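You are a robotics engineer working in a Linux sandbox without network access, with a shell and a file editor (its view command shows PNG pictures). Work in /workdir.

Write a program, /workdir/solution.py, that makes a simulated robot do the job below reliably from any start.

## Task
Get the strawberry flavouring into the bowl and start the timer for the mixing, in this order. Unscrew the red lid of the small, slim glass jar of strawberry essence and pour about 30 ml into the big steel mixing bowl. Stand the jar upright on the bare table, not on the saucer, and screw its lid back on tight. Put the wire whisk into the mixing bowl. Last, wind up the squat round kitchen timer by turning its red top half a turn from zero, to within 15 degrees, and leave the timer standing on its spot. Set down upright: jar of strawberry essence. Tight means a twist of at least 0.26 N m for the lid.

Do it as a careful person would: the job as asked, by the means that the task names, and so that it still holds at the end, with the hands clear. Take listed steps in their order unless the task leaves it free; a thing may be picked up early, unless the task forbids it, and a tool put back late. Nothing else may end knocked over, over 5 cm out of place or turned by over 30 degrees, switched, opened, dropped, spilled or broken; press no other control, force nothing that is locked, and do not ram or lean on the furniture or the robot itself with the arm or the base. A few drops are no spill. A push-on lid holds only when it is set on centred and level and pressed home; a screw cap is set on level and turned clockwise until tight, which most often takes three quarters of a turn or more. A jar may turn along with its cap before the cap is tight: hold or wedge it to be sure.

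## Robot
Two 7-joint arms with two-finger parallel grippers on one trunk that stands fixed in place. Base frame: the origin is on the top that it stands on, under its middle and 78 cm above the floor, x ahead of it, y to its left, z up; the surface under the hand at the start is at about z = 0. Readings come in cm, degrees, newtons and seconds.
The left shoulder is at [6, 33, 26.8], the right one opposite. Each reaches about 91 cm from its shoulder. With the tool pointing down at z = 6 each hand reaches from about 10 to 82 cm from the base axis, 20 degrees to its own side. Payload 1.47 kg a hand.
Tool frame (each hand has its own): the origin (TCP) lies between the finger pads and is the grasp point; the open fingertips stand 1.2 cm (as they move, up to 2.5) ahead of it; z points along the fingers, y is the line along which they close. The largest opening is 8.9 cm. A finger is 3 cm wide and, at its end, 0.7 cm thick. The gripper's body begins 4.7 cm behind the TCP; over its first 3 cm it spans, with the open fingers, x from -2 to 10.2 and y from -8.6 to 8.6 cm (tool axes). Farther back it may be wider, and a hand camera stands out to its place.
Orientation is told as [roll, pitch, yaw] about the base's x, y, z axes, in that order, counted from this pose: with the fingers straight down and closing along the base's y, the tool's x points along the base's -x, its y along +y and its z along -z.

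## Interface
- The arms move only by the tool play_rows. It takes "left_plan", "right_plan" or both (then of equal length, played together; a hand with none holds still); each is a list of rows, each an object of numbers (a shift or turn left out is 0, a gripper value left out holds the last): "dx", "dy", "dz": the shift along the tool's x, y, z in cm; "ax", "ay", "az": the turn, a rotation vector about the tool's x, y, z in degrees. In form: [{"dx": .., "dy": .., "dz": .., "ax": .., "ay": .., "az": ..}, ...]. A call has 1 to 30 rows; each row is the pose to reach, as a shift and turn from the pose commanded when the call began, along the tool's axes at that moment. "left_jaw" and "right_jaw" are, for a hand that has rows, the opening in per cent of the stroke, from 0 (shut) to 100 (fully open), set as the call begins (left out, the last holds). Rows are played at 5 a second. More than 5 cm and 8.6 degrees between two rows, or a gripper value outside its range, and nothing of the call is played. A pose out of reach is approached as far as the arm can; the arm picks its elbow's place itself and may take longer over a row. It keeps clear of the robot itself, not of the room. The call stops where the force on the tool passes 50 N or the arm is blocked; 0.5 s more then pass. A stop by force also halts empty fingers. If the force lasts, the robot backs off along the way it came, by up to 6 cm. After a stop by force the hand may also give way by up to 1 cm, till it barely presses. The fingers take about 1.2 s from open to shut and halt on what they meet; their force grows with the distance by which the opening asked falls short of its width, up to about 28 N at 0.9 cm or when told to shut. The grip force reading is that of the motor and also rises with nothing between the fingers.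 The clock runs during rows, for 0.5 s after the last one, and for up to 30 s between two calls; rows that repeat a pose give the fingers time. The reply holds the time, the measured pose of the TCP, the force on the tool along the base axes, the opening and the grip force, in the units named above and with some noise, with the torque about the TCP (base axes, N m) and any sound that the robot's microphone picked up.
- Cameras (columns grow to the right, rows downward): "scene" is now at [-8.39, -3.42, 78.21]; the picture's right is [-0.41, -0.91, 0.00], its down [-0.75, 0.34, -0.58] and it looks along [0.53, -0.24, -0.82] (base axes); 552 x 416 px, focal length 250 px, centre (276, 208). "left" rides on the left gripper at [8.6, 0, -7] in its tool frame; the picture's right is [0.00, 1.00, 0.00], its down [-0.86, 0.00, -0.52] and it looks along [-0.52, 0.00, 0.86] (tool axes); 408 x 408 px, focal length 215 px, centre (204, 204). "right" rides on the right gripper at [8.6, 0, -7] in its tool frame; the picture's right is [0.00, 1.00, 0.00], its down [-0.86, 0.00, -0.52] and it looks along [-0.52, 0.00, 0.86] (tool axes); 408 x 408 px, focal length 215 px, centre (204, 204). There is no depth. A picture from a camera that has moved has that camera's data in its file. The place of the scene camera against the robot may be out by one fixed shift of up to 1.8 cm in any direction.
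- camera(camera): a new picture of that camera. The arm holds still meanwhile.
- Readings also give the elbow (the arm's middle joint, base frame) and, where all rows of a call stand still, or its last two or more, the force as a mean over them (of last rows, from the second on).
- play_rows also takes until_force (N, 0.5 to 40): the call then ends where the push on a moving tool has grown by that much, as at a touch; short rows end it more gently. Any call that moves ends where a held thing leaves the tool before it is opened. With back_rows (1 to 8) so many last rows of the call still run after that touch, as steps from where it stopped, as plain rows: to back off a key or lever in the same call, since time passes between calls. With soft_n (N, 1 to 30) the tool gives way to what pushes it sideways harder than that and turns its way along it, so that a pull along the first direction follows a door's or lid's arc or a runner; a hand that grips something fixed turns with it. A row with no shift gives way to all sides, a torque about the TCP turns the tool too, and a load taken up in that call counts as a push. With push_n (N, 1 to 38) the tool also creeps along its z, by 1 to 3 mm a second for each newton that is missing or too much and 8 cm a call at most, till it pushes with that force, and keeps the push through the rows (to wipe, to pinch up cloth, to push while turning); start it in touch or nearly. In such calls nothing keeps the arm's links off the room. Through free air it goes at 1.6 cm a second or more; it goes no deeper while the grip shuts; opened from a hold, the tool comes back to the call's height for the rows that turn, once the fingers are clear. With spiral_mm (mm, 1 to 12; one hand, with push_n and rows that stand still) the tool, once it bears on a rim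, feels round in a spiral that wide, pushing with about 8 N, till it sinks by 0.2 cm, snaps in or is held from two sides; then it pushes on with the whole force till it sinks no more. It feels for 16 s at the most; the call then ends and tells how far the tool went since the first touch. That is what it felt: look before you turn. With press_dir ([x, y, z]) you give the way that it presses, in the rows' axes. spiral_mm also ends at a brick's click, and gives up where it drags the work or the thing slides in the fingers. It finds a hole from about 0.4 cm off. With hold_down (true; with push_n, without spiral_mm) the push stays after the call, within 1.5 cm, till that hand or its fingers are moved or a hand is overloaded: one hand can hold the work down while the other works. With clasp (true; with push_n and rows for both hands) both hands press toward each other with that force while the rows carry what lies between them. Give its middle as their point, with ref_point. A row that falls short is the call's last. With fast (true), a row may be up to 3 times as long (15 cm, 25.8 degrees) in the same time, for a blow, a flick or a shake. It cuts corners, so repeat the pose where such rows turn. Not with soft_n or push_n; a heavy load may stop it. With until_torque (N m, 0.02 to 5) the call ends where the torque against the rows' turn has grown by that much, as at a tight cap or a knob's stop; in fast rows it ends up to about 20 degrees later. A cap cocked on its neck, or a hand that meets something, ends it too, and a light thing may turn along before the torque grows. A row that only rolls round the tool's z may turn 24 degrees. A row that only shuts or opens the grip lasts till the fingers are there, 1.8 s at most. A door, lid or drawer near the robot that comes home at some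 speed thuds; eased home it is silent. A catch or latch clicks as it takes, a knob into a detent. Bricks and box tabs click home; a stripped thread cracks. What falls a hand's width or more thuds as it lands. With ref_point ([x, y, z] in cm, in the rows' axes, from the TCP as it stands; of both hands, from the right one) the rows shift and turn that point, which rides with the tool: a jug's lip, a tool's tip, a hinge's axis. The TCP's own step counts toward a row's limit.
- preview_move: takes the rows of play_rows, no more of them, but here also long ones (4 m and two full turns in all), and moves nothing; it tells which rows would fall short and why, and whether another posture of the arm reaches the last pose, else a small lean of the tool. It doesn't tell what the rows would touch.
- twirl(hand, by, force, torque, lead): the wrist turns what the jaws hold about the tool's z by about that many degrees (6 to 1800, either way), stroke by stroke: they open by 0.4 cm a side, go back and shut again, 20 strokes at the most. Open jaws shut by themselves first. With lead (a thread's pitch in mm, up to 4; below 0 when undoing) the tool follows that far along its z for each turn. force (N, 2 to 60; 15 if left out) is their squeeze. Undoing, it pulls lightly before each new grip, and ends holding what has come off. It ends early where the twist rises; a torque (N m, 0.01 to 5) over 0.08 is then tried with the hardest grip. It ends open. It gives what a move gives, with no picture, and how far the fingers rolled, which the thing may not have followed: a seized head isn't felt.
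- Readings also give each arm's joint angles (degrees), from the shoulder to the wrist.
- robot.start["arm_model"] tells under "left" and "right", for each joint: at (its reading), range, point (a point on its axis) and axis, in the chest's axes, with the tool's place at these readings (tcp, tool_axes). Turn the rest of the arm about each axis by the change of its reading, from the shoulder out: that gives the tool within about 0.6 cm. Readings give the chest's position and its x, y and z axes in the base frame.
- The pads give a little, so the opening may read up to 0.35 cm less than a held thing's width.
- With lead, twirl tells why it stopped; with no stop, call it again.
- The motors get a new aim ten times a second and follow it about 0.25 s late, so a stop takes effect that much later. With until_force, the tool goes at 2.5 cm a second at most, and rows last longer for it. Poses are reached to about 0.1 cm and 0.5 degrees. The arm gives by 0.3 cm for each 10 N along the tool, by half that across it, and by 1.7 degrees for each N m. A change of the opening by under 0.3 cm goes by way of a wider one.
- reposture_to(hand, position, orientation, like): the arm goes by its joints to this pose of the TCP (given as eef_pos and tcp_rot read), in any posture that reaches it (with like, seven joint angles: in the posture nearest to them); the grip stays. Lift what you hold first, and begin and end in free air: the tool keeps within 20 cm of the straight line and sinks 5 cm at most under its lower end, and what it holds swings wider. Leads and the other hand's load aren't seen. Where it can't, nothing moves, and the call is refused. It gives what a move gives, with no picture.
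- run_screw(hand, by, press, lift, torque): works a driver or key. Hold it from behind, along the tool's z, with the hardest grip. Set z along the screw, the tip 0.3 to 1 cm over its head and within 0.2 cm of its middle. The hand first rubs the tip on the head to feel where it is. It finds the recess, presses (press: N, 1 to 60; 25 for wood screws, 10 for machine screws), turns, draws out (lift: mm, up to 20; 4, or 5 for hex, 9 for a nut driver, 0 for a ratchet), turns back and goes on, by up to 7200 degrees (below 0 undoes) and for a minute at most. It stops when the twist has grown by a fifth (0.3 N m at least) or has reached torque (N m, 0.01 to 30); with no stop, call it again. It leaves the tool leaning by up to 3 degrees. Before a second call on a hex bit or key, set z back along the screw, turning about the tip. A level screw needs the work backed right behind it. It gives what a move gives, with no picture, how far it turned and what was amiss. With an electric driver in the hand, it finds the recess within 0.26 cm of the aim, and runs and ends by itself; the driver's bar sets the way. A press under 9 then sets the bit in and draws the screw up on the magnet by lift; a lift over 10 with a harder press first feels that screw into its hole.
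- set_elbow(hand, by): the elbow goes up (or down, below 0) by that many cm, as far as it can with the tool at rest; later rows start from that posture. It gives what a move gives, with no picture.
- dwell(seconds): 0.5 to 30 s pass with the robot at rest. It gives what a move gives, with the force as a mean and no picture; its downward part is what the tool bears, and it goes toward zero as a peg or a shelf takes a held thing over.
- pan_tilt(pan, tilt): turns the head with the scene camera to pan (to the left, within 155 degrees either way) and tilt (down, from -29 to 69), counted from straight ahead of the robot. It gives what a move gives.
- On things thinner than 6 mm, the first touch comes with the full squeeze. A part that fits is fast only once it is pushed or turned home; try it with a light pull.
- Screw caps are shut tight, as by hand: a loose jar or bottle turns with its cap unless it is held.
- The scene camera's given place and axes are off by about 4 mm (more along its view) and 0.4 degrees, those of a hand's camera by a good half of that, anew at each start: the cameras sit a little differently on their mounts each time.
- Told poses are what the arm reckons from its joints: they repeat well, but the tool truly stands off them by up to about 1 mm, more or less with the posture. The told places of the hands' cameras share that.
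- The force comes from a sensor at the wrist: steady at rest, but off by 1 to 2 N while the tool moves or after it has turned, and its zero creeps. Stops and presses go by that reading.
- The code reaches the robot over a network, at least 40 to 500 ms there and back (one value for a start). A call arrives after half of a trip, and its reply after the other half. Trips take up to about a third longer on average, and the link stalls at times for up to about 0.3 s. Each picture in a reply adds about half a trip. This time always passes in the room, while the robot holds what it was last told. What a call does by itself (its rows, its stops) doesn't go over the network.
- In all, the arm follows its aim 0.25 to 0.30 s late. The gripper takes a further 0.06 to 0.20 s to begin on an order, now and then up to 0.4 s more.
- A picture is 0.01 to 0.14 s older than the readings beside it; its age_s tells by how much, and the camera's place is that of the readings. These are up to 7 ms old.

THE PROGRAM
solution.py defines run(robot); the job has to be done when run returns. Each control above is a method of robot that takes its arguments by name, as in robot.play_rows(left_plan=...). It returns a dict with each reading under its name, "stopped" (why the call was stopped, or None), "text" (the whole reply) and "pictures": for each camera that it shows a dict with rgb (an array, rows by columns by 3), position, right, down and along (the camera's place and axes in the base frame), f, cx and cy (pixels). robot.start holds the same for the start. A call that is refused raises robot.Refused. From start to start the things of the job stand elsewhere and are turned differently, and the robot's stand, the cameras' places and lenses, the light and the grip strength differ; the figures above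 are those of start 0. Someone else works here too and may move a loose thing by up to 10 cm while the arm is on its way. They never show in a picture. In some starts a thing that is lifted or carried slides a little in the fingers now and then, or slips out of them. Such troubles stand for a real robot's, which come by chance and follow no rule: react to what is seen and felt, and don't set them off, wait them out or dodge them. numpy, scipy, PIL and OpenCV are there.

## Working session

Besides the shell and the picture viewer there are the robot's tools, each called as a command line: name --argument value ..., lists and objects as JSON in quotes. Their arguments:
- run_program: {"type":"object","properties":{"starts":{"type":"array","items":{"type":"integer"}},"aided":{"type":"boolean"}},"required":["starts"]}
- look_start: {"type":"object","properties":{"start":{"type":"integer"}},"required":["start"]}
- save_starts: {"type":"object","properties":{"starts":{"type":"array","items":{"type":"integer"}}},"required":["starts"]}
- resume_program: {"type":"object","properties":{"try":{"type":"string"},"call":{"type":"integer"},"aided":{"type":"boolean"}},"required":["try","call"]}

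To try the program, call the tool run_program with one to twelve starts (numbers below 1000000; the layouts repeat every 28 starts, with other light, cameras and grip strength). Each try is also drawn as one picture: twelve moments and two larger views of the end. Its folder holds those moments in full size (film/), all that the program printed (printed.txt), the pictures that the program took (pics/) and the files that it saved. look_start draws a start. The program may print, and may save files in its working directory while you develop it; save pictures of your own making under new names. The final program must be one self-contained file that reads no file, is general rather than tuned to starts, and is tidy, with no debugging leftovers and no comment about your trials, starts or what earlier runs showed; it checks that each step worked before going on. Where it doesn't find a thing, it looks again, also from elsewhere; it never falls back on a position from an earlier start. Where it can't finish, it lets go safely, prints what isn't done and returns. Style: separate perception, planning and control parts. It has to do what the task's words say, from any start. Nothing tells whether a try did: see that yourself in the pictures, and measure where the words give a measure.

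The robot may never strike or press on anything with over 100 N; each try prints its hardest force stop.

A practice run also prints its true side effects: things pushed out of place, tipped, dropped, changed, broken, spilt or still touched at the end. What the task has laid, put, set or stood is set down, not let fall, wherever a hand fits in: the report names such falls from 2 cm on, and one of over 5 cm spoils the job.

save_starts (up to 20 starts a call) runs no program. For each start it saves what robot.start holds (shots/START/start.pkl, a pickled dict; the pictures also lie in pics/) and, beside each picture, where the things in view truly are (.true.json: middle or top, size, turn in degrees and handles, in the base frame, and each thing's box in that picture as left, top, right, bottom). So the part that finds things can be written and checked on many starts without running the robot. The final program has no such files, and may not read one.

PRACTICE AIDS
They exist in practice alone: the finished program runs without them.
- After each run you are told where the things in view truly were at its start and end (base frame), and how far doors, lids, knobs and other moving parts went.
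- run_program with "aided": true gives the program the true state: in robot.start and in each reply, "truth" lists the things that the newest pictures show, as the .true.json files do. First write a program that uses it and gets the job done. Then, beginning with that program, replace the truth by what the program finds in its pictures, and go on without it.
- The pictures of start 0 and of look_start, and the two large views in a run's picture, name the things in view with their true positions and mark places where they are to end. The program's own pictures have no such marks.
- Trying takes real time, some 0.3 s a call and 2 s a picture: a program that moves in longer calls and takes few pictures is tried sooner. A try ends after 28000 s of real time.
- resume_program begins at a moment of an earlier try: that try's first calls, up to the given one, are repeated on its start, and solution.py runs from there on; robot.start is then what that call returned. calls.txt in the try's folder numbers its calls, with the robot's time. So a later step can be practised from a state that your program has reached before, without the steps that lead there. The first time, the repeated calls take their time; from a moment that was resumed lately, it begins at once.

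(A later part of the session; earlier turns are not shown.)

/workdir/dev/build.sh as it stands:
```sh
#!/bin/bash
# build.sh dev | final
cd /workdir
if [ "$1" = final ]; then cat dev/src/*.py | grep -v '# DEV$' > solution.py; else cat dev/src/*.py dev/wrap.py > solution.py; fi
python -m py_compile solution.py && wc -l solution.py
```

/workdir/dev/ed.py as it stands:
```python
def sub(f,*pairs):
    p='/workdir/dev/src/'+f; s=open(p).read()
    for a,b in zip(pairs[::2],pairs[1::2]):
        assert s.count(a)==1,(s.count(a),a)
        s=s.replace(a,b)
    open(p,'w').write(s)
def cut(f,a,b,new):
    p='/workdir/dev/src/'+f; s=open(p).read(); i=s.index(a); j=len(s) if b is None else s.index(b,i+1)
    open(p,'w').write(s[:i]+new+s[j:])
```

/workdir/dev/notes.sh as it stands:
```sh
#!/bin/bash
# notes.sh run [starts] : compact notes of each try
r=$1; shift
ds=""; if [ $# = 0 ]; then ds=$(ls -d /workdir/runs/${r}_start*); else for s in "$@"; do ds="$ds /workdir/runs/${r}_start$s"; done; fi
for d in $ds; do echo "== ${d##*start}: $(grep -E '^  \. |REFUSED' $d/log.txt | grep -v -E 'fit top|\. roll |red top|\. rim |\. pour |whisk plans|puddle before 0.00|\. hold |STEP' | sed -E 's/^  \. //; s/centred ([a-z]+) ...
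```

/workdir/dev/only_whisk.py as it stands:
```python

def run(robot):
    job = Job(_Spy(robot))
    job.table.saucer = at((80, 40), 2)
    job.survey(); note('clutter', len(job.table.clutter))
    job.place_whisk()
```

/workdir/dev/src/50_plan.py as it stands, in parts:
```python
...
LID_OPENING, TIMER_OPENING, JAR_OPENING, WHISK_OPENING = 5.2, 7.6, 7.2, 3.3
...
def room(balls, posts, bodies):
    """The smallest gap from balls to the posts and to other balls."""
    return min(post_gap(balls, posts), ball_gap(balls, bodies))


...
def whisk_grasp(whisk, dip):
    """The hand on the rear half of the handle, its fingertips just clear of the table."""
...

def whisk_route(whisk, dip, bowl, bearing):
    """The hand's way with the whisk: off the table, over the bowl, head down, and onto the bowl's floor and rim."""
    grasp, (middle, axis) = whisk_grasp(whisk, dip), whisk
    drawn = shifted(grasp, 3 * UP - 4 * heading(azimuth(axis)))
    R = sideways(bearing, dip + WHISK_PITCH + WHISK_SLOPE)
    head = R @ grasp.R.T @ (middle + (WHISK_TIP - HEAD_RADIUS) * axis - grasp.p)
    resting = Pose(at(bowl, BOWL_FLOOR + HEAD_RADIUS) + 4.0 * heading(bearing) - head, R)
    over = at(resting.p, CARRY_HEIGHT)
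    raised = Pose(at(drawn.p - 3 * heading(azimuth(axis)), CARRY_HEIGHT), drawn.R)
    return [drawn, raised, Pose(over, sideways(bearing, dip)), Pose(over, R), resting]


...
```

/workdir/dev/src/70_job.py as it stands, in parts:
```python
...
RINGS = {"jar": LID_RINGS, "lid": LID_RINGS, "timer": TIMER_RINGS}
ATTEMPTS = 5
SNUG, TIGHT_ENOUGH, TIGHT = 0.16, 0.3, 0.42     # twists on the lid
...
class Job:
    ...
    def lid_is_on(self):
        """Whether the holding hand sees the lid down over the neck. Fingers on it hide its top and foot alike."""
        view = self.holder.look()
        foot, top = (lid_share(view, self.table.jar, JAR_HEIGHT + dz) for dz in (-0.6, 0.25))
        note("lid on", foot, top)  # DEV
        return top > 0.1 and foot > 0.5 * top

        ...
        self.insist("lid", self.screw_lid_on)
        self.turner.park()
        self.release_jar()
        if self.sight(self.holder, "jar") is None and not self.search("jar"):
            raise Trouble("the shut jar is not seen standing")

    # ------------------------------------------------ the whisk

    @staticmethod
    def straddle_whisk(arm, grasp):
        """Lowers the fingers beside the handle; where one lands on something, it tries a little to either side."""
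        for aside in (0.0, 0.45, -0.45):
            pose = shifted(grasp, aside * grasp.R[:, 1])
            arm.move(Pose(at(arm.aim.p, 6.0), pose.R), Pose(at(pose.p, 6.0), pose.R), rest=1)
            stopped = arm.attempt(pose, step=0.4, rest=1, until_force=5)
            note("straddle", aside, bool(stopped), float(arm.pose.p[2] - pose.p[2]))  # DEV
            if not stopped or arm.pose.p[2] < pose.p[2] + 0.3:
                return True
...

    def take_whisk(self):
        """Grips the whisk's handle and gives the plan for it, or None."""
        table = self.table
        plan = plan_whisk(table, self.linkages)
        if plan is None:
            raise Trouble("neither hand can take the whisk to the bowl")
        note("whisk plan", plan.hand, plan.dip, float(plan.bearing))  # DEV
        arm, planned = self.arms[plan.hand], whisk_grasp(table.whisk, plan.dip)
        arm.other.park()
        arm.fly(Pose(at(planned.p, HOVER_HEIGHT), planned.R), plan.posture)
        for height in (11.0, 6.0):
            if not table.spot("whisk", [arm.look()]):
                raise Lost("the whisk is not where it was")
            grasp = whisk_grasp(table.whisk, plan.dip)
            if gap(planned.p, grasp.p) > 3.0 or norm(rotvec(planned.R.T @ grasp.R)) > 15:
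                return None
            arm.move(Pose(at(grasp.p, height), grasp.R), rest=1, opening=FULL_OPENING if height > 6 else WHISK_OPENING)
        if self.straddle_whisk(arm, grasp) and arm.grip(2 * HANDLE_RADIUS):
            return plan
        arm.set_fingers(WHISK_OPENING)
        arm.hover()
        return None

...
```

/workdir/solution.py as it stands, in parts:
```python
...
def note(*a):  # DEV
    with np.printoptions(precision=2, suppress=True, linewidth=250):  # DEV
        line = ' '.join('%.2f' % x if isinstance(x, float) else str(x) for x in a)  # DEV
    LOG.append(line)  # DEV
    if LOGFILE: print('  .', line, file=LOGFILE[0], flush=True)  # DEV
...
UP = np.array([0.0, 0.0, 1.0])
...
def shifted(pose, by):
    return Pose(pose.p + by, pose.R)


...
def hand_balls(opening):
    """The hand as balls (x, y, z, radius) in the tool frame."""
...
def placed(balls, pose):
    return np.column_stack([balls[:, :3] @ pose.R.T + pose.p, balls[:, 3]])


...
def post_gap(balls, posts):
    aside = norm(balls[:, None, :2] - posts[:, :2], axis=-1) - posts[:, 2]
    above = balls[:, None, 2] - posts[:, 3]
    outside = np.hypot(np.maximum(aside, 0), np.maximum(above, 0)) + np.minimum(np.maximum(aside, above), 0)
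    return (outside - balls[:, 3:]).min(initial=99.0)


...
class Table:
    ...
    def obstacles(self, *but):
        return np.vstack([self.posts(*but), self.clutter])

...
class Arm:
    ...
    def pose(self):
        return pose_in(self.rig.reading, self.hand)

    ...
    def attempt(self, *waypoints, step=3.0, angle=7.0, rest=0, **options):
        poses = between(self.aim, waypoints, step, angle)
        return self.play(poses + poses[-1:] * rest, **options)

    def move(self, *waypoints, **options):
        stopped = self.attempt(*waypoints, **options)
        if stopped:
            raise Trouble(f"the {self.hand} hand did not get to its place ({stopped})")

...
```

```bash
cd /workdir/dev && python - <<'EOF'
from ed import *
cut('70_job.py','    @staticmethod\n    def straddle_whisk','    def take_whisk(self):','''    def straddle_whisk(self, arm, dip):
        """Lowers the fingers beside the handle. Where a neighbour stops them, they nudge the whisk away from it."""
        table = self.table
        away = freer_side(arm.aim, table.obstacles("whisk"))
        for nudge in (0.45, 0.9, 0.9, 0.0):
            if not arm.attempt(whisk_grasp(table.whisk, dip), step=0.4, rest=1, until_force=5):
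                return True
            note("nudge", away, float(arm.pose.p[2]))  # DEV
            arm.move(shifted(arm.aim, nudge * away + 0.1 * UP), step=0.3, rest=1)
            table.whisk = table.whisk[0] + nudge * away, table.whisk[1]
        return False

''')
sub('70_job.py','self.straddle_whisk(arm, grasp)','self.straddle_whisk(arm, plan.dip)','ATTEMPTS = 5','ATTEMPTS = 7',
 'return top > 0.1 and foot > 0.5 * top','return top > 0.1 and foot > 0.4 * top')
sub('50_plan.py','def whisk_route(','''def freer_side(pose, posts):
    """The unit vector to that side of the hand where it has more room."""
    hand, across = hand_balls(WHISK_OPENING), pose.R[:, 1]
    return max((across, -across), key=lambda side: post_gap(placed(hand, shifted(pose, 4 * side - 3 * UP)), posts))


def whisk_route(''')
EOF
cd /workdir && dev/build.sh dev && cat dev/only_whisk.py >> solution.py; grep -h "lid on" runs/01[5-8]*/log.txt | awk '{print $4, $5}' | sort | uniq -c | awk '{printf "%s/%s ", $2, $3}'
```

```text
1695 solution.py
0.00/0.00 0.00/0.04 0.00/0.06 0.00/0.07 0.00/0.10 0.00/0.17 0.00/0.22 0.00/0.27 0.00/0.38 0.00/0.44 0.00/0.49 0.00/0.51 0.00/0.52 0.00/0.69 0.01/0.00 0.01/0.58 0.02/0.00 0.02/0.43 0.04/0.00 0.04/0.04 0.05/0.00 0.05/0.02 0.07/0.00 0.07/0.47 0.09/0.00 0.11/0.00 0.11/0.01 0.11/0.54 0.12/0.00 0.14/0.00 0.15/0.00 0.19/0.01 0.22/0.00 0.31/0.47 0.36/0.70 0.38/0.46 0.41/0.48 0.46/0.70 0.48/0.52 0.48/0.57 0.48/0.63 0.54/0.56 0.56/0.63 0.58/0.57 0.60/0.84 0.64/0.65 0.70/0.69 0.70/0.70 0.72/0.78 0.73/0.70 0.77/0.85 0.79/0.78 0.79/0.85 0.81/0.79 0.84/0.85 0.85/0.84 0.85/0.85 0.85/0.89 0.86/0.77 0.89/0.84 0.89/0.90 0.89/0.93 0.91/0.90 0.93/0.93 1.00/0.94 1.00/0.96 the/lid 
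```

resume_program --try "018_start58" --call 173 --aided true

```text
start 58: the program ran to its end; ended at 396 s after 37 calls; force stops 0; side effects: none; picture: runs/021_start58/film.png
truly, at the start (base frame, cm): jar of strawberry essence middle [32.7, -23.0, 5.6], turned -90.0 degrees; steel mixing bowl middle [56.7, -15.0, 6.3], turned -90.0 degrees; work table top [32.0, 20.0, 0.0], turned -90.0 degrees; whisk middle [57.6, 12.2, 2.7], turned 0.0 degrees; dial middle [29.1, -8.0, 4.8], turned to 0.0 degrees (shut 0.0, open 355.0); lid middle [32.7, -23.0, 10.1], turned -90.0 degrees; rose middle [39.8, -41.2, 4.0], turned -90.0 degrees; lid middle [73.2, 18.0, 26.8], turned -90.0 degrees; saucer middle [32.7, -23.0, 1.0], turned -90.0 degrees; leafy cutting middle [39.9, -44.3, 4.3], turned -90.0 degrees; kitchen timer middle [29.1, -8.0, 1.7], turned 120.0 degrees; small glass middle [40.0, -42.0, 2.3], turned -90.0 degrees
truly, at the end (base frame, cm): jar of strawberry essence middle [14.1, 0.5, 5.0], turned -89.0 degrees; steel mixing bowl middle [56.7, -15.0, 6.3], turned -90.0 degrees; work table top [32.0, 20.0, 0.0], turned -90.0 degrees; whisk middle [51.9, -17.2, 9.9], turned 19.0 degrees; dial middle [29.1, -8.0, 4.8], turned to 0.0 degrees (shut 0.0, open 355.0); saucer middle [32.7, -23.0, 1.0], turned -90.0 degrees; rose middle [39.8, -41.2, 4.0], turned -90.0 degrees; kitchen timer middle [29.1, -8.0, 1.7], turned 120.0 degrees; leafy cutting middle [39.9, -44.3, 4.3], turned -90.0 degrees; sieve middle [40.0, 25.6, 2.7], turned -138.0 degrees; small glass middle [40.0, -42.0, 2.3], turned -90.0 degrees; glass plate middle [43.9, 27.5, 1.1], turned -90.0 degrees; lid middle [73.2, 18.0, 26.8], turned -90.0 degrees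; spoon middle [42.7, 51.5, 0.9], turned 6.0 degrees; lid middle [71.7, 38.0, 9.5], turned -85.0 degrees; dish of oil middle [69.7, 5.0, 2.3], turned -90.0 degrees
truly, parts that move: dial turns from 0 (shut) to 355 (open) degrees: 0 at the start, 0 to 0 on the way, 0 at the end
```

resume_program --try "018_start98" --call 207 --aided true

```text
start 98: the program ran to its end; ended at 509 s after 36 calls; force stops 0; side effects: none; picture: runs/022_start98/film.png
truly, at the start (base frame, cm): jar of strawberry essence middle [30.0, -25.9, 5.6], turned -90.0 degrees; steel mixing bowl middle [54.0, -17.9, 6.3], turned -90.0 degrees; work table top [32.0, 20.0, 0.0], turned -90.0 degrees; whisk middle [55.0, 9.3, 2.7], turned 0.0 degrees; dial middle [35.4, -6.0, 4.8], turned to 0.0 degrees (shut 0.0, open 355.0); lid middle [30.0, -25.9, 10.1], turned -90.0 degrees; rose middle [39.8, -41.2, 4.0], turned -90.0 degrees; leafy cutting middle [39.9, -44.3, 4.3], turned -90.0 degrees; lid middle [70.5, 15.1, 26.8], turned -90.0 degrees; saucer middle [30.0, -25.9, 1.0], turned -90.0 degrees; small glass middle [40.0, -42.0, 2.3], turned -90.0 degrees; kitchen timer middle [35.4, -6.0, 1.7], turned -162.0 degrees; sieve middle [36.6, 22.7, 2.7], turned -146.0 degrees; glass plate middle [41.2, 24.5, 1.1], turned -90.0 degrees; sunflower oil bottle middle [70.5, 15.1, 13.7], turned -90.0 degrees
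truly, at the end (base frame, cm): jar of strawberry essence middle [13.9, -2.5, 5.0], turned -86.0 degrees; steel mixing bowl middle [54.0, -17.9, 6.3], turned -90.0 degrees; work table top [32.0, 20.0, 0.0], turned -90.0 degrees; whisk middle [48.8, -19.3, 9.8], turned 16.0 degrees; dial middle [35.4, -6.0, 4.8], turned to 0.0 degrees (shut 0.0, open 355.0); rose middle [39.8, -41.2, 4.0], turned -90.0 degrees; saucer middle [30.0, -25.9, 1.0], turned -90.0 degrees; kitchen timer middle [35.4, -6.0, 1.7], turned -162.0 degrees; leafy cutting middle [39.9, -44.3, 4.3], turned -90.0 degrees; small glass middle [40.0, -42.0, 2.3], turned -90.0 degrees; sieve middle [36.7, 22.8, 2.7], turned -145.0 degrees; glass plate middle [41.2, 24.6, 1.1], turned -90.0 degrees; spoon middle [40.0, 48.6, 0.9], turned 6.0 degrees; lid middle [70.5, 15.1, 26.8], turned -90.0 degrees; lid middle [69.0, 35.1, 9.5], turned -85.0 degrees; lid middle [13.9, -2.5, 9.5], turned -143.0 degrees
truly, parts that move: dial turns from 0 (shut) to 355 (open) degrees: 0 at the start, 0 to 0 on the way, 0 at the end
```

```bash
cd /workdir/dev && python - <<'EOF'
from ed import *
sub('70_job.py','return top > 0.1 and foot > 0.4 * top','return top > 0.2 and foot > 0.4 * top')
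EOF
cd /workdir && dev/notes.sh 021; dev/notes.sh 022; dev/build.sh dev
```

```text
== 58: whisk [46.65 14.35 1.4 ] 0 1.47;clutter 152;whisk plan right 75 19.11;whisk fit [46.02 14.71 1.4 ] 4 0.47;whisk fit [45.53 14.5 1.4 ] 1 0.44;nudge [0.02 -1. 0. ] 4.33;nudge [0.02 -1. 0. ] 3.81;whisk down True [0.2 -0.04 -0.58];in bowl 0.34;
== 98: whisk [40.35 10.85 1.4 ] 0 1.48;clutter 202;whisk plan right 75 17.16;whisk fit [40.77 11.44 1.4 ] -2 0.47;whisk fit [40.67 11.44 1.4 ] 1 0.46;nudge [0.02 -1. 0. ] 3.66;whisk down True [-0.03 -0.01 -0.57];in bowl 0.40;
1695 solution.py
```

run_program --starts '[100,101,102,103,104,105,106,107,108,109,110,111]'

```text
start 100: the program ran to its end; ended at 376 s after 206 calls; force stops 0; side effects: none; picture: runs/023_start100/film.png
truly, at the start (base frame, cm): jar of strawberry essence middle [30.0, -26.6, 5.6], turned -90.0 degrees; steel mixing bowl middle [54.0, -18.6, 6.3], turned -90.0 degrees; work table top [32.0, 20.0, 0.0], turned -90.0 degrees; whisk middle [55.0, 8.6, 2.7], turned 0.0 degrees; dial middle [35.4, -12.7, 4.8], turned to 0.0 degrees (shut 0.0, open 355.0); rose middle [39.8, -41.2, 4.0], turned -90.0 degrees; leafy cutting middle [39.9, -44.3, 4.3], turned -90.0 degrees; lid middle [30.0, -26.6, 10.1], turned -90.0 degrees; small glass middle [40.0, -42.0, 2.3], turned -90.0 degrees; saucer middle [30.0, -26.6, 1.0], turned -90.0 degrees; lid middle [70.5, 14.4, 26.8], turned -90.0 degrees; kitchen timer middle [35.4, -12.7, 1.7], turned -177.0 degrees
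truly, at the end (base frame, cm): jar of strawberry essence middle [18.8, -3.9, 5.0], turned -85.0 degrees; steel mixing bowl middle [54.0, -18.6, 6.3], turned -90.0 degrees; work table top [32.0, 20.0, 0.0], turned -90.0 degrees; whisk middle [46.7, 10.1, 2.7], turned 1.0 degrees; dial middle [35.4, -12.7, 4.8], turned to 0.0 degrees (shut 0.0, open 355.0); rose middle [39.8, -41.2, 4.0], turned -90.0 degrees; leafy cutting middle [39.9, -44.3, 4.3], turned -90.0 degrees; small glass middle [40.0, -42.0, 2.3], turned -90.0 degrees; sieve middle [36.9, 21.9, 2.7], turned -141.0 degrees; spoon middle [40.0, 47.9, 0.9], turned 6.0 degrees; glass plate middle [41.2, 23.8, 1.1], turned -90.0 degrees; saucer middle [30.0, -26.6, 1.0], turned -90.0 degrees; lid middle [70.5, 14.4, 26.8], turned -90.0 degrees; lid middle [69.0, 34.4, 9.5], turned -85.0 degrees; teaspoon middle [43.0, 54.9, 0.7], turned -6.0 degrees; pastry brush middle [60.0, 38.4, 0.6], turned -90.0 degrees
truly, parts that move: dial turns from 0 (shut) to 355 (open) degrees: 0 at the start, 0 to 0 on the way, 0 at the end
Stopped: the right hand did not get to its place (stopped in row 1 (right hand): the held thing left the tool; the commanded pose is now the measured one). Not done: put the whisk into the bowl; wind the timer.

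start 101: the program ran to its end; ended at 386 s after 208 calls; force stops 0; side effects: none; picture: runs/023_start101/film.png
truly, at the start (base frame, cm): jar of strawberry essence middle [27.3, -23.0, 5.6], turned -90.0 degrees; steel mixing bowl middle [63.5, -17.7, 6.3], turned 101.0 degrees; work table top [32.0, 20.0, 0.0], turned -90.0 degrees; whisk middle [52.3, 12.2, 2.7], turned 0.0 degrees; dial middle [26.9, -3.5, 4.8], turned to 0.0 degrees (shut 0.0, open 355.0); lid middle [27.3, -23.0, 10.1], turned -90.0 degrees; lid middle [67.8, 18.0, 26.8], turned -90.0 degrees; rose middle [39.8, -41.2, 4.0], turned -90.0 degrees; saucer middle [27.3, -23.0, 1.0], turned -90.0 degrees; leafy cutting middle [39.9, -44.3, 4.3], turned -90.0 degrees; kitchen timer middle [26.9, -3.5, 1.7], turned -172.0 degrees; small glass middle [40.0, -42.0, 2.3], turned -90.0 degrees; sunflower oil bottle middle [67.8, 18.0, 13.7], turned -90.0 degrees; sieve middle [34.0, 25.6, 2.7], turned -146.0 degrees
truly, at the end (base frame, cm): jar of strawberry essence middle [39.4, -14.2, 5.0], turned -95.0 degrees; steel mixing bowl middle [63.6, -17.7, 6.3], turned 101.0 degrees; work table top [32.0, 20.0, 0.0], turned -90.0 degrees; whisk middle [58.3, -18.5, 9.8], turned 15.0 degrees; dial middle [26.7, -3.5, 4.8], turned to 183.6 degrees (shut 0.0, open 355.0); lid middle [39.4, -14.2, 9.5], turned -79.0 degrees; kitchen timer middle [26.7, -3.5, 1.7], turned -170.0 degrees; lid middle [67.8, 18.0, 26.8], turned -90.0 degrees; sieve middle [34.0, 25.6, 2.7], turned -146.0 degrees; glass plate middle [38.6, 27.4, 1.1], turned -90.0 degrees; lid middle [66.3, 38.0, 9.5], turned -85.0 degrees; saucer middle [27.3, -23.0, 1.0], turned -90.0 degrees; spoon middle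 [37.3, 51.5, 0.9], turned 6.0 degrees; lid middle [68.8, 30.0, 9.5], turned -100.0 degrees; pastry brush middle [57.3, 42.0, 0.6], turned -90.0 degrees; baking powder jar middle [66.3, 38.0, 5.0], turned -85.0 degrees
truly, parts that move: dial turns from 0 (shut) to 355 (open) degrees: 0 at the start, 0 to 184.3 on the way, 183.6 at the end

start 102: the program ran to its end; ended at 425 s after 202 calls; force stops 0; side effects: none; picture: runs/023_start102/film.png
truly, at the start (base frame, cm): jar of strawberry essence middle [35.0, -23.7, 5.6], turned -90.0 degrees; steel mixing bowl middle [58.9, -16.6, 6.3], turned -85.0 degrees; work table top [37.0, 25.0, 0.0], turned -90.0 degrees; whisk middle [60.0, 11.5, 2.7], turned 0.0 degrees; dial middle [37.9, -5.2, 4.8], turned to 0.0 degrees (shut 0.0, open 355.0); lid middle [35.0, -23.7, 10.1], turned -90.0 degrees; kitchen timer middle [37.9, -5.2, 1.7], turned -54.0 degrees; sieve middle [41.6, 24.8, 2.7], turned -146.0 degrees; glass plate middle [46.2, 26.6, 1.1], turned -90.0 degrees; saucer middle [35.0, -23.7, 1.0], turned -90.0 degrees; rose middle [44.8, -36.2, 4.0], turned -90.0 degrees; leafy cutting middle [44.9, -39.3, 4.3], turned -90.0 degrees; small glass middle [45.0, -37.0, 2.3], turned -90.0 degrees; sunflower oil bottle middle [75.5, 17.3, 13.7], turned -90.0 degrees
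truly, at the end (base frame, cm): jar of strawberry essence middle [13.8, -2.5, 5.0], turned -89.0 degrees; steel mixing bowl middle [59.0, -16.6, 6.3], turned -85.0 degrees; work table top [37.0, 25.0, 0.0], turned -90.0 degrees; whisk middle [53.9, -18.2, 9.8], turned 17.0 degrees; dial middle [37.6, -5.3, 4.8], turned to 183.7 degrees (shut 0.0, open 355.0); kitchen timer middle [37.6, -5.3, 1.7], turned -52.0 degrees; lid middle [13.8, -2.5, 9.5], turned -126.0 degrees; sieve middle [41.6, 24.8, 2.7], turned -146.0 degrees; saucer middle [35.0, -23.7, 1.0], turned -90.0 degrees; glass plate middle [46.2, 26.6, 1.1], turned -90.0 degrees; spoon middle [45.0, 50.8, 0.9], turned 6.0 degrees; lid middle [75.5, 17.3, 26.8], turned -90.0 degrees; egg middle [27.5, 57.9, 3.1], turned -87.0 degrees; rose middle [44.8, -36.2, 4.0], turned -90.0 degrees; measuring cup middle [26.9, 63.0, 2.9], turned 106.0 degrees; teaspoon middle [48.0, 57.8, 0.7], turned -6.0 degrees
truly, parts that move: dial turns from 0 (shut) to 355 (open) degrees: 0 at the start, 0 to 184.2 on the way, 183.7 at the end

start 103: the program ran to its end; ended at 371 s after 188 calls; force stops 0; side effects: none; picture: runs/023_start103/film.png
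truly, at the start (base frame, cm): jar of strawberry essence middle [26.8, -23.0, 5.6], turned -90.0 degrees; steel mixing bowl middle [60.9, -22.2, 6.3], turned -89.0 degrees; work table top [32.0, 20.0, 0.0], turned -90.0 degrees; whisk middle [51.7, 12.2, 2.7], turned 0.0 degrees; dial middle [7.6, -19.2, 4.8], turned to 0.0 degrees (shut 0.0, open 355.0); lid middle [26.8, -23.0, 10.1], turned -90.0 degrees; lid middle [67.3, 18.0, 26.8], turned -90.0 degrees; rose middle [39.8, -41.2, 4.0], turned -90.0 degrees; leafy cutting middle [39.9, -44.3, 4.3], turned -90.0 degrees; small glass middle [40.0, -42.0, 2.3], turned -90.0 degrees; saucer middle [26.8, -23.0, 1.0], turned -90.0 degrees; sunflower oil bottle middle [67.3, 18.0, 13.7], turned -90.0 degrees; dish of oil middle [63.8, 5.0, 2.3], turned -90.0 degrees
truly, at the end (base frame, cm): jar of strawberry essence middle [24.7, -7.0, 5.0], turned -91.0 degrees; steel mixing bowl middle [60.9, -22.2, 6.3], turned -89.0 degrees; work table top [32.0, 20.0, 0.0], turned -90.0 degrees; whisk middle [55.9, -23.6, 9.8], turned 13.0 degrees; dial middle [7.6, -19.2, 4.8], turned to 0.0 degrees (shut 0.0, open 355.0); rose middle [39.8, -41.2, 4.0], turned -90.0 degrees; leafy cutting middle [39.9, -44.3, 4.3], turned -90.0 degrees; lid middle [67.3, 18.0, 26.8], turned -90.0 degrees; small glass middle [40.0, -42.0, 2.3], turned -90.0 degrees; sieve middle [33.4, 25.6, 2.7], turned -146.0 degrees; glass plate middle [38.0, 27.4, 1.1], turned -90.0 degrees; lid middle [65.8, 38.0, 9.5], turned -85.0 degrees; spoon middle [36.8, 51.5, 0.9], turned 6.0 degrees; lid middle [68.3, 30.0, 9.5], turned -100.0 degrees; pastry brush middle [56.8, 42.0, 0.6], turned -90.0 degrees; saucer middle [26.8, -23.0, 1.0], turned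 -90.0 degrees
truly, parts that move: dial turns from 0 (shut) to 355 (open) degrees: 0 at the start, 0 to 0 on the way, 0 at the end
Stopped: no room to take the timer. Not done: wind the timer.

start 104: the program ran to its end; ended at 400 s after 216 calls; force stops 0; side effects: none; picture: runs/023_start104/film.png
truly, at the start (base frame, cm): jar of strawberry essence middle [35.0, -14.8, 5.6], turned -90.0 degrees; steel mixing bowl middle [70.8, -7.1, 6.3], turned -83.0 degrees; work table top [37.0, 25.0, 0.0], turned -90.0 degrees; whisk middle [60.0, 20.4, 2.7], turned 0.0 degrees; dial middle [42.7, 10.9, 4.8], turned to 0.0 degrees (shut 0.0, open 355.0); lid middle [35.0, -14.8, 10.1], turned -90.0 degrees; kitchen timer middle [42.7, 10.9, 1.7], turned -178.0 degrees; sieve middle [41.7, 33.8, 2.7], turned -146.0 degrees; lid middle [75.5, 26.2, 26.8], turned -90.0 degrees; glass plate middle [46.2, 35.6, 1.1], turned -90.0 degrees; saucer middle [35.0, -14.8, 1.0], turned -90.0 degrees; rose middle [44.8, -36.2, 4.0], turned -90.0 degrees; leafy cutting middle [44.9, -39.3, 4.3], turned -90.0 degrees
truly, at the end (base frame, cm): jar of strawberry essence middle [18.3, 0.6, 5.0], turned -90.0 degrees; steel mixing bowl middle [70.8, -7.1, 6.3], turned -83.0 degrees; work table top [37.0, 25.0, 0.0], turned -90.0 degrees; whisk middle [65.5, -7.3, 9.6], turned 1.0 degrees; dial middle [42.5, 10.8, 4.8], turned to 181.1 degrees (shut 0.0, open 355.0); rose middle [44.8, -36.2, 4.0], turned -90.0 degrees; leafy cutting middle [44.9, -39.3, 4.3], turned -90.0 degrees; kitchen timer middle [42.5, 10.8, 1.7], turned -179.0 degrees; lid middle [18.3, 0.6, 9.5], turned -93.0 degrees; small glass middle [45.0, -37.0, 2.3], turned -90.0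 degrees; sieve middle [41.7, 33.9, 2.7], turned -144.0 degrees; glass plate middle [46.2, 35.8, 1.1], turned -90.0 degrees; sunflower oil bottle middle [75.5, 26.2, 13.7], turned -90.0 degrees; saucer middle [35.0, -14.8, 1.0], turned -90.0 degrees; dish of oil middle [72.0, 13.2, 2.3], turned -90.0 degrees
truly, parts that move: dial turns from 0 (shut) to 355 (open) degrees: 0 at the start, 0 to 182.1 on the way, 181.1 at the end

start 105: the program ran to its end; ended at 373 s after 210 calls; force stops 0; side effects: none; picture: runs/023_start105/film.png
truly, at the start (base frame, cm): jar of strawberry essence middle [35.0, -15.6, 5.6], turned -90.0 degrees; steel mixing bowl middle [69.3, -12.0, 6.3], turned 29.0 degrees; work table top [37.0, 25.0, 0.0], turned -90.0 degrees; whisk middle [60.0, 19.6, 2.7], turned 0.0 degrees; dial middle [26.4, 2.4, 4.8], turned to 0.0 degrees (shut 0.0, open 355.0); lid middle [35.0, -15.6, 10.1], turned -90.0 degrees; saucer middle [35.0, -15.6, 1.0], turned -90.0 degrees; rose middle [44.8, -36.2, 4.0], turned -90.0 degrees; leafy cutting middle [44.9, -39.3, 4.3], turned -90.0 degrees; small glass middle [45.0, -37.0, 2.3], turned -90.0 degrees; kitchen timer middle [26.4, 2.4, 1.7], turned -49.0 degrees; lid middle [75.5, 25.4, 26.8], turned -90.0 degrees; sieve middle [41.7, 32.9, 2.7], turned -146.0 degrees
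truly, at the end (base frame, cm): jar of strawberry essence middle [47.0, -7.1, 5.0], turned -91.0 degrees; steel mixing bowl middle [69.3, -12.0, 6.3], turned 29.0 degrees; work table top [37.0, 25.0, 0.0], turned -90.0 degrees; whisk middle [64.1, -11.6, 9.8], turned -8.0 degrees; dial middle [26.2, 2.3, 4.8], turned to 177.3 degrees (shut 0.0, open 355.0); rose middle [44.8, -36.2, 4.0], turned -90.0 degrees; leafy cutting middle [44.9, -39.3, 4.3], turned -90.0 degrees; kitchen timer middle [26.2, 2.3, 1.7], turned -54.0 degrees; lid middle [47.0, -7.1, 9.5], turned -81.0 degrees; small glass middle [45.0, -37.0, 2.3], turned -90.0 degrees; saucer middle [35.0, -15.6, 1.0], turned -90.0 degrees
truly, parts that move: dial turns from 0 (shut) to 355 (open) degrees: 0 at the start, 0 to 178.2 on the way, 177.3 at the end

start 106: the program ran to its end; ended at 453 s after 210 calls; force stops 0; side effects: none; picture: runs/023_start106/film.png
truly, at the start (base frame, cm): jar of strawberry essence middle [35.0, -24.6, 5.6], turned -90.0 degrees; steel mixing bowl middle [59.0, -16.6, 6.3], turned -90.0 degrees; work table top [37.0, 25.0, 0.0], turned -90.0 degrees; whisk middle [60.0, 10.6, 2.7], turned 0.0 degrees; dial middle [18.7, -13.0, 4.8], turned to 0.0 degrees (shut 0.0, open 355.0); lid middle [35.0, -24.6, 10.1], turned -90.0 degrees; kitchen timer middle [18.7, -13.0, 1.7], turned -163.0 degrees
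truly, at the end (base frame, cm): jar of strawberry essence middle [30.4, -4.0, 5.0], turned -90.0 degrees; steel mixing bowl middle [59.1, -16.6, 6.3], turned -90.0 degrees; work table top [37.0, 25.0, 0.0], turned -90.0 degrees; whisk middle [54.0, -15.9, 9.9], turned -9.0 degrees; dial middle [18.4, -13.1, 4.8], turned to 175.3 degrees (shut 0.0, open 355.0); lid middle [30.4, -4.0, 9.5], turned -148.0 degrees; rose middle [44.8, -36.2, 4.0], turned -90.0 degrees; kitchen timer middle [18.4, -13.1, 1.7], turned -169.0 degrees; leafy cutting middle [44.9, -39.3, 4.3], turned -90.0 degrees; small glass middle [45.0, -37.0, 2.3], turned -90.0 degrees; saucer middle [35.0, -24.6, 1.0], turned -90.0 degrees
truly, parts that move: dial turns from 0 (shut) to 355 (open) degrees: 0 at the start, 0 to 175.9 on the way, 175.3 at the end

start 107: the program ran to its end; ended at 449 s after 252 calls; force stops 0; side effects: none; picture: runs/023_start107/film.png
truly, at the start (base frame, cm): jar of strawberry essence middle [30.0, -18.0, 5.6], turned -90.0 degrees; steel mixing bowl middle [56.3, -13.3, 6.3], turned -7.0 degrees; work table top [37.0, 25.0, 0.0], turned -90.0 degrees; whisk middle [54.9, 17.2, 2.7], turned 0.0 degrees; dial middle [10.6, 11.0, 4.8], turned to 0.0 degrees (shut 0.0, open 355.0); lid middle [30.0, -18.0, 10.1], turned -90.0 degrees; lid middle [70.5, 23.0, 26.8], turned -90.0 degrees
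truly, at the end (base frame, cm): jar of strawberry essence middle [23.2, -4.0, 5.0], turned -100.0 degrees; steel mixing bowl middle [56.4, -13.3, 6.3], turned -6.0 degrees; whisk middle [51.0, -12.6, 9.7], turned -5.0 degrees; dial middle [10.7, 11.0, 4.8], turned to 180.8 degrees (shut 0.0, open 355.0); lid middle [23.2, -4.0, 9.5], turned -104.0 degrees; kitchen timer middle [10.7, 11.0, 1.7], turned -6.0 degrees; sieve middle [36.6, 30.6, 2.7], turned -146.0 degrees; spoon middle [40.0, 56.5, 0.9], turned 6.0 degrees
truly, parts that move: dial turns from 0 (shut) to 355 (open) degrees: 0 at the start, 0 to 181.7 on the way, 180.8 at the end

start 108: the program ran to its end; ended at 436 s after 228 calls; force stops 0; side effects: none; picture: runs/023_start108/film.png
truly, at the start (base frame, cm): jar of strawberry essence middle [26.1, -23.0, 5.6], turned -90.0 degrees; steel mixing bowl middle [61.2, -20.6, 6.3], turned -90.0 degrees; work table top [32.0, 20.0, 0.0], turned -90.0 degrees; whisk middle [51.1, 12.2, 2.7], turned 0.0 degrees; dial middle [41.2, -12.2, 4.8], turned to 0.0 degrees (shut 0.0, open 355.0); lid middle [66.6, 18.0, 26.8], turned -90.0 degrees; lid middle [26.1, -23.0, 10.1], turned -90.0 degrees; sunflower oil bottle middle [66.6, 18.0, 13.7], turned -90.0 degrees; sieve middle [32.8, 25.6, 2.7], turned -146.0 degrees; kitchen timer middle [41.2, -12.2, 1.7], turned 159.0 degrees; rose middle [39.8, -41.2, 4.0], turned -90.0 degrees; glass plate middle [37.4, 27.4, 1.1], turned -90.0 degrees; saucer middle [26.1, -23.0, 1.0], turned -90.0 degrees; leafy cutting middle [39.9, -44.3, 4.3], turned -90.0 degrees; dish of oil middle [63.1, 5.0, 2.3], turned -90.0 degrees
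truly, at the end (base frame, cm): jar of strawberry essence middle [23.2, -5.6, 5.0], turned -86.0 degrees; steel mixing bowl middle [61.2, -20.6, 6.3], turned -90.0 degrees; work table top [32.0, 20.0, 0.0], turned -90.0 degrees; whisk middle [55.8, -22.7, 9.8], turned 38.0 degrees; dial middle [41.1, -12.2, 4.8], turned to 182.1 degrees (shut 0.0, open 355.0); lid middle [23.2, -5.6, 9.5], turned -90.0 degrees; kitchen timer middle [41.1, -12.2, 1.7], turned 160.0 degrees; lid middle [66.6, 18.0, 26.8], turned -90.0 degrees; sieve middle [32.8, 25.6, 2.7], turned -146.0 degrees; lid middle [65.1, 38.0, 9.5], turned -85.0 degrees; glass plate middle [37.4, 27.4, 1.1], turned -90.0 degrees; saucer middle [26.1, -23.0, 1.0], turned -90.0 degrees; spoon middle [36.1, 51.5, 0.9], turned 6.0 degrees; lid middle [67.6, 30.0, 9.5], turned -100.0 degrees; pastry brush middle [56.1, 42.0, 0.6], turned -90.0 degrees; rose middle [39.8, -41.2, 4.0], turned -90.0 degrees
truly, parts that move: dial turns from 0 (shut) to 355 (open) degrees: 0 at the start, 0 to 182.6 on the way, 182.1 at the end

start 109: the program ran to its end; ended at 91 s after 59 calls; force stops 1, the hardest at 65 N; side effects: essence jar tipped; picture: runs/023_start109/film.png
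truly, at the start (base frame, cm): jar of strawberry essence middle [28.2, -18.0, 5.6], turned -90.0 degrees; steel mixing bowl middle [56.2, -11.4, 6.3], turned 176.0 degrees; work table top [27.0, 25.0, 0.0], turned -90.0 degrees; whisk middle [53.2, 17.2, 2.7], turned 0.0 degrees; dial middle [11.2, -6.0, 4.8], turned to 0.0 degrees (shut 0.0, open 355.0); lid middle [68.7, 23.0, 26.8], turned -90.0 degrees; lid middle [28.2, -18.0, 10.1], turned -90.0 degrees; sieve middle [34.8, 30.6, 2.7], turned -146.0 degrees; sunflower oil bottle middle [68.7, 23.0, 13.7], turned -90.0 degrees; glass plate middle [39.4, 32.4, 1.1], turned -90.0 degrees; rose middle [34.8, -36.2, 4.0], turned -90.0 degrees; leafy cutting middle [34.9, -39.3, 4.3], turned -90.0 degrees
truly, at the end (base frame, cm): jar of strawberry essence middle [28.3, -18.6, 3.0], turned -152.0 degrees; steel mixing bowl middle [56.2, -11.4, 6.3], turned 176.0 degrees; work table top [27.0, 25.0, 0.0], turned -90.0 degrees; whisk middle [53.2, 17.2, 2.7], turned 0.0 degrees; dial middle [11.2, -6.0, 4.8], turned to 0.0 degrees (shut 0.0, open 355.0); lid middle [68.7, 23.0, 26.8], turned -90.0 degrees; lid middle [67.2, 43.0, 9.5], turned -85.0 degrees; lid middle [69.7, 35.0, 9.5], turned -100.0 degrees; baking powder jar middle [67.2, 43.0, 5.0], turned -85.0 degrees; sunflower oil bottle middle [68.7, 23.0, 13.7], turned -90.0 degrees; rose middle [34.8, -36.2, 4.0], turned -90.0 degrees; leafy cutting middle [34.9, -39.3, 4.3], turned -90.0 degrees; salt jar middle [69.7, 35.0, 5.0], turned -100.0 degrees; pastry brush middle [58.2, 47.0, 0.6], turned -90.0 degrees; mug of sugar middle [65.8, 60.0, 4.8], turned 50.0 degrees; small glass middle [35.0, -37.0, 2.3], turned -90.0 degrees
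truly, parts that move: dial turns from 0 (shut) to 355 (open) degrees: 0 at the start, 0 to 0 on the way, 0 at the end
Stopped: the left hand could not roll (stopped in row 3 (left hand): the force on the tool passed its limit at 65 N (the readings are from after the stop); the commanded pose is now the measured one). Not done: unscrew the lid; pour the essence; stand the jar; screw the lid on; put the whisk into the bowl; wind the timer.

start 110: the program ran to its end; ended at 414 s after 202 calls; force stops 0; side effects: none; picture: runs/023_start110/film.png
truly, at the start (base frame, cm): jar of strawberry essence middle [35.0, -23.2, 5.6], turned -90.0 degrees; steel mixing bowl middle [61.2, -16.3, 6.3], turned 172.0 degrees; work table top [37.0, 25.0, 0.0], turned -90.0 degrees; whisk middle [60.0, 12.1, 2.7], turned 0.0 degrees; dial middle [32.2, -10.1, 4.8], turned to 0.0 degrees (shut 0.0, open 355.0); lid middle [35.0, -23.2, 10.1], turned -90.0 degrees; lid middle [75.5, 17.8, 26.8], turned -90.0 degrees; rose middle [44.8, -36.2, 4.0], turned -90.0 degrees; saucer middle [35.0, -23.2, 1.0], turned -90.0 degrees; leafy cutting middle [44.9, -39.3, 4.3], turned -90.0 degrees; kitchen timer middle [32.2, -10.1, 1.7], turned -110.0 degrees; sieve middle [41.6, 25.4, 2.7], turned -146.0 degrees
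truly, at the end (base frame, cm): jar of strawberry essence middle [14.1, -4.0, 5.0], turned -89.0 degrees; steel mixing bowl middle [61.2, -16.3, 6.3], turned 172.0 degrees; whisk middle [55.9, -17.5, 9.8], turned 17.0 degrees; dial middle [32.0, -10.1, 4.8], turned to 178.8 degrees (shut 0.0, open 355.0); lid middle [14.1, -4.0, 9.5], turned -143.0 degrees; kitchen timer middle [32.0, -10.1, 1.7], turned -113.0 degrees; saucer middle [35.0, -23.2, 1.0], turned -90.0 degrees; sieve middle [41.6, 25.4, 2.7], turned -146.0 degrees; glass plate middle [46.2, 27.2, 1.1], turned -90.0 degrees; spoon middle [45.0, 51.3, 0.9], turned 6.0 degrees; rose middle [44.8, -36.2, 4.0], turned -90.0 degrees; lid middle [75.5, 17.8, 26.8], turned -90.0 degrees; egg middle [27.5, 58.4, 3.1], turned -87.0 degrees; leafy cutting middle [44.9, -39.3, 4.3], turned -90.0 degrees; measuring cup middle [26.9, 63.5, 2.9], turned 106.0 degrees; teaspoon middle [48.0, 58.3, 0.7], turned -6.0 degrees
truly, parts that move: dial turns from 0 (shut) to 355 (open) degrees: 0 at the start, 0 to 180.7 on the way, 178.8 at the end

start 111: the program ran to its end; ended at 414 s after 230 calls; force stops 0; side effects: none; picture: runs/023_start111/film.png
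truly, at the start (base frame, cm): jar of strawberry essence middle [35.0, -23.0, 5.6], turned -90.0 degrees; steel mixing bowl middle [62.9, -17.5, 6.3], turned -87.0 degrees; work table top [37.0, 25.0, 0.0], turned -90.0 degrees; whisk middle [60.0, 12.3, 2.7], turned 0.0 degrees; dial middle [22.8, 0.8, 4.8], turned to 0.0 degrees (shut 0.0, open 355.0); lid middle [35.0, -23.0, 10.1], turned -90.0 degrees; lid middle [75.5, 18.0, 26.8], turned -90.0 degrees; kitchen timer middle [22.8, 0.8, 1.7], turned 109.0 degrees; sieve middle [41.6, 25.6, 2.7], turned -146.0 degrees; rose middle [44.8, -36.2, 4.0], turned -90.0 degrees
truly, at the end (base frame, cm): jar of strawberry essence middle [39.4, -11.5, 5.0], turned -90.0 degrees; steel mixing bowl middle [62.9, -17.5, 6.3], turned -87.0 degrees; work table top [37.0, 25.0, 0.0], turned -90.0 degrees; whisk middle [57.5, -17.1, 9.8], turned -11.0 degrees; dial middle [22.7, 0.7, 4.8], turned to 179.9 degrees (shut 0.0, open 355.0); lid middle [39.4, -11.5, 9.5], turned -38.0 degrees; kitchen timer middle [22.7, 0.7, 1.7], turned 108.0 degrees; sieve middle [41.6, 25.6, 2.7], turned -146.0 degrees; glass plate middle [46.2, 27.4, 1.1], turned -90.0 degrees; spoon middle [45.0, 51.5, 0.9], turned 6.0 degrees; lid middle [75.5, 18.0, 26.8], turned -90.0 degrees; egg middle [27.5, 58.6, 3.1], turned -87.0 degrees; saucer middle [35.0, -23.0, 1.0], turned -90.0 degrees; measuring cup middle [26.9, 63.7, 2.9], turned 106.0 degrees; teaspoon middle [48.0, 58.5, 0.7], turned -6.0 degrees; lid middle [74.0, 38.0, 9.5], turned -85.0 degrees
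truly, parts that move: dial turns from 0 (shut) to 355 (open) degrees: 0 at the start, 0 to 181.3 on the way, 179.9 at the end
```

```bash
cd /workdir; cat runs/023_start109/log.txt | cut -c1-190 | sed -n '/STEP unscrew/,$p' | grep -v "fit top" | head -90
```

```text
  . STEP unscrew the lid
  . roll [ 28.25 -18.25  11.9 ] 90 213.16 8.19
14 27.1 repo  L [39.76,36.77,37.16] [-0.5,0.1,179.4] w8.9 g0.1 F[-0.2,0.2,0.6] M[-0.18,0.01,0.17] q[76,-53,-46,115,-37,105,33]
15 28.9 repo  R [28.2,-18.27,34.05] [0.0,0.1,-102.0] w8.9 g0.1 F[0.1,0.0,4.6] M[-0.02,0.02,-0.04] q[34,-42,0,134,0,88,-44]
16 30.6 play {'right_jaw': 69.82} R [28.28,-18.26,21.01] [0.1,0.0,-101.9] w6.21 g0.1 F[0.4,-0.1,4.2] M[0.0,0.09,-0.04] q[33,-41,0,155,0,66,-45]
17 31.7 play  R [28.28,-18.27,20.99] [0.1,0.0,-101.9] w6.21 g0.1 F[0.44,-0.07,4.24] M[0.01,0.09,-0.04] q[33,-41,0,155,0,66,-45]
18 pic right
19 34.0 play  R [28.3,-18.26,20.92] [0.2,-0.2,168.1] w6.21 g0.2 F[0.51,0.03,5.54] M[-0.04,0.13,-0.05] q[12,-43,19,154,14,68,33]
20 pic right
  . centred jar [ 28.21 -18.03  11.  ] [-0.11 -0.04  0.  ]
21 35.9 play  R [28.25,-18.02,14.6] [0.3,-0.2,168.2] w6.21 g0.0 F[0.4,0.2,5.5] M[-0.05,0.08,-0.04] q[13,-38,22,162,16,55,33]
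22 pic right
  . residual 0.07
23 38.5 play {'until_force': 6} R [28.25,-18.01,11.62] [0.3,-0.2,168.2] w6.21 g0.1 F[0.02,0.02,-0.05] M[0.0,-0.01,0.0] q[13,-33,23,165,17,48,33]
24 pic right
25 pic scene
  . rim 7.50 [ 29.65 -17.65   2.  ] 0.42 0.1789493
  . red top 5.30 [11.75 -6.75  5.3 ] 0.73
  . rim 12.90 [ 56.3 -13.1  12.5] 0.39 0.21784835
  . roll [26.  -2.5 11.3] 45 374.21 1.37
  . roll [24.5 -1.  11.3] 65 367.43 1.05
  . hold [24.5 -1.   0. ] -160 1 65.00 3.51
26 41.8 play {'right_jaw': 0.0} R [28.26,-18.01,11.64] [0.2,-0.2,168.2] w3.84 g27.9 F[0.02,-0.13,0.14] M[0.01,0.03,0.0] q[13,-33,23,165,17,48,33]
27 45.4 play  R [26.0,-8.27,14.37] [0.3,-0.2,168.2] w0.0 g19.2 F[-0.2,0.0,0.1] M[-0.01,-0.03,-0.01] q[17,-27,34,153,19,52,48]
    STOP stopped in row 15 (right hand): the held thing left the tool; the commanded pose is now the measured one
  . LOST the right hand lost what it held
28 46.6 play  R [26.03,-8.32,20.98] [0.2,-0.1,168.1] w0.0 g19.4 F[0.1,0.1,-0.2] M[-0.02,0.02,-0.01] q[17,-34,30,146,18,65,47]
29 48.1 play  R [26.0,-8.27,34.05] [0.2,-0.1,168.1] w0.0 g19.8 F[0.0,0.0,-0.3] M[-0.01,0.0,-0.01] q[16,-35,25,127,14,86,48]
30 50.3 repo  R [39.7,-36.73,37.15] [0.3,0.0,-179.3] w0.0 g19.1 F[-0.3,0.0,0.4] M[0.0,-0.04,0.0] q[77,-54,-46,115,-37,105,33]
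31 54.6 repo  L [22.02,20.05,37.99] [-0.1,0.0,0.0] w8.9 g0.1 F[-0.3,0.0,0.3] M[-0.01,-0.04,0.0] q[40,-51,-1,131,0,100,-140]
32 55.6 play {'left_jaw': 100.0} L [21.98,19.96,38.0] [-0.1,0.0,0.1] w8.9 g0.1 F[-0.2,-0.1,0.4] M[0.02,-0.03,0.0] q[40,-51,0,131,0,100,-140]
33 59.8 repo  R [22.03,-19.98,37.98] [0.1,-0.3,-0.1] w0.0 g19.3 F[-0.9,-0.3,-5.9] M[0.06,-0.17,0.03] q[40,-51,0,132,0,99,-140]
34 60.9 play {'right_jaw': 100.0} R [21.98,-20.06,38.01] [-0.2,0.4,0.1] w4.93 g0.0 F[-1.0,-0.4,-5.9] M[0.05,-0.17,0.04] q[40,-51,-1,131,0,100,-140]
35 pic left
36 pic right
37 pic scene
38 65.6 repo  L [52.01,13.99,38.01] [0.1,7.8,170.1] w8.9 g0.0 F[-0.1,-0.1,0.5] M[-0.15,0.04,0.17] q[21,-2,2,96,-2,78,14]
39 66.7 play {'left_jaw': 100.0} L [51.97,14.0,38.01] [-0.2,8.5,170.0] w8.9 g0.1 F[-0.3,-0.1,0.5] M[-0.14,0.01,0.16] q[22,-2,2,97,-2,77,14]
40 70.4 repo  R [54.04,-18.02,38.0] [0.1,8.2,-170.3] w8.9 g0.0 F[-0.5,0.5,-0.3] M[-0.08,-0.08,-0.02] q[18,-1,0,96,-1,78,8]
41 71.5 play {'right_jaw': 100.0} R [53.94,-17.97,37.98] [-0.2,7.8,-169.7] w8.9 g0.1 F[-0.1,0.2,-0.2] M[-0.03,-0.01,-0.01] q[18,-1,0,95,-1,78,8]
42 pic left
43 pic right
  . red top 11.00 [ 26.  -21.5  11. ] 0.37
44 73.4 repo  L [58.01,20.08,37.98] [0.2,21.9,-179.9] w8.9 g0.2 F[-0.2,0.0,0.6] M[-0.14,0.06,0.16] q[18,-5,-1,105,-7,59,19]
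45 74.5 play {'left_jaw': 100.0} L [58.02,19.91,38.06] [-0.3,22.2,179.9] w8.9 g0.0 F[-0.5,0.2,0.3] M[-0.18,0.01,0.14] q[18,-5,-1,105,-8,59,19]
46 76.3 repo  R [43.97,-24.03,37.93] [0.2,10.2,-129.8] w8.9 g0.0 F[-0.3,0.1,-0.8] M[0.01,-0.06,-0.01] q[10,-23,0,117,6,78,-42]
47 77.4 play {'right_jaw': 100.0} R [44.03,-23.96,38.1] [-0.3,10.0,-130.0] w8.9 g0.0 F[-0.9,0.0,-1.0] M[0.03,-0.13,-0.02] q[10,-22,0,116,7,79,-41]
48 pic left
49 pic right
  . red top 11.00 [66.75 41.75 11.  ] 0.42
  . roll [66.75 41.75 11.3 ] 90 188.33 2.97
50 80.8 repo  R [39.67,-36.76,37.17] [0.5,-0.1,-179.3] w8.9 g0.0 F[-0.2,-0.2,0.1] M[0.03,-0.03,0.0] q[76,-54,-46,115,-37,105,33]
51 82.1 repo  L [58.39,40.65,34.01] [0.2,0.0,-126.7] w8.9 g0.0 F[0.4,0.7,0.3] M[-0.2,0.09,0.14] q[-7,10,-1,86,0,84,45]
52 83.8 play {'left_jaw': 69.82} L [66.75,41.68,20.87] [0.3,0.4,-126.0] w6.21 g0.0 F[-4.5,-0.7,0.9] M[-0.06,-0.37,0.45] q[-7,29,-2,81,1,70,45]
53 84.8 play  L [66.75,41.68,20.87] [0.3,0.4,-126.0] w6.21 g0.0 F[-4.39,-0.66,0.7] M[-0.1,-0.35,0.44] q[-7,29,-2,81,1,70,45]
54 pic left
55 86.3 play  L [65.07,44.59,20.23] [2.3,3.3,-142.1] w6.21 g0.1 F[-0.6,0.8,0.1] M[-0.18,0.03,0.15] q[-11,24,0,91,1,61,26]
    STOP stopped in row 3 (left hand): the force on the tool passed its limit at 65 N (the readings are from after the stop); the commanded pose is now the mea
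    TEXT ['stops so far: 1, the hardest at 65 N']
  . TROUBLE the left hand could not roll (stopped in row 3 (left hand): the force on the tool passed its limit at 65 N (the readings are from after the stop); the commanded pose is now the m
56 87.1 play {'right_jaw': 100.0} R [39.66,-36.74,37.18] [0.5,0.0,-179.2] w8.9 g0.0 F[0.07,-0.17,-0.32] M[0.04,-0.01,0.0] q[76,-53,-46,115,-37,105,33]
    TEXT ['stops so far: 1, the hardest at 65 N']
57 88.6 play {'left_jaw': 100.0} L [65.1,44.29,20.41] [1.5,2.8,-143.2] w8.9 g0.1 F[-0.69,-0.01,0.26] M[-0.11,0.02,0.18] q[-11,24,0,90,0,63,26]
    TEXT ['stops so far: 1, the hardest at 65 N']
58 89.4 play  L [65.08,44.28,21.22] [1.5,2.8,-143.3] w8.9 g0.0 F[0.0,0.1,0.1] M[-0.16,0.05,0.16] q[-11,24,0,89,0,64,26]
    TEXT ['stops so far: 1, the hardest at 65 N']
59 91.0 play  L [59.97,43.21,34.31] [1.5,2.8,-143.3] w8.9 g0.1 F[-0.2,0.2,0.7] M[-0.18,0.01,0.15] q[-11,12,0,84,0,81,26]
    TEXT ['stops so far: 1, the hardest at 65 N']
```

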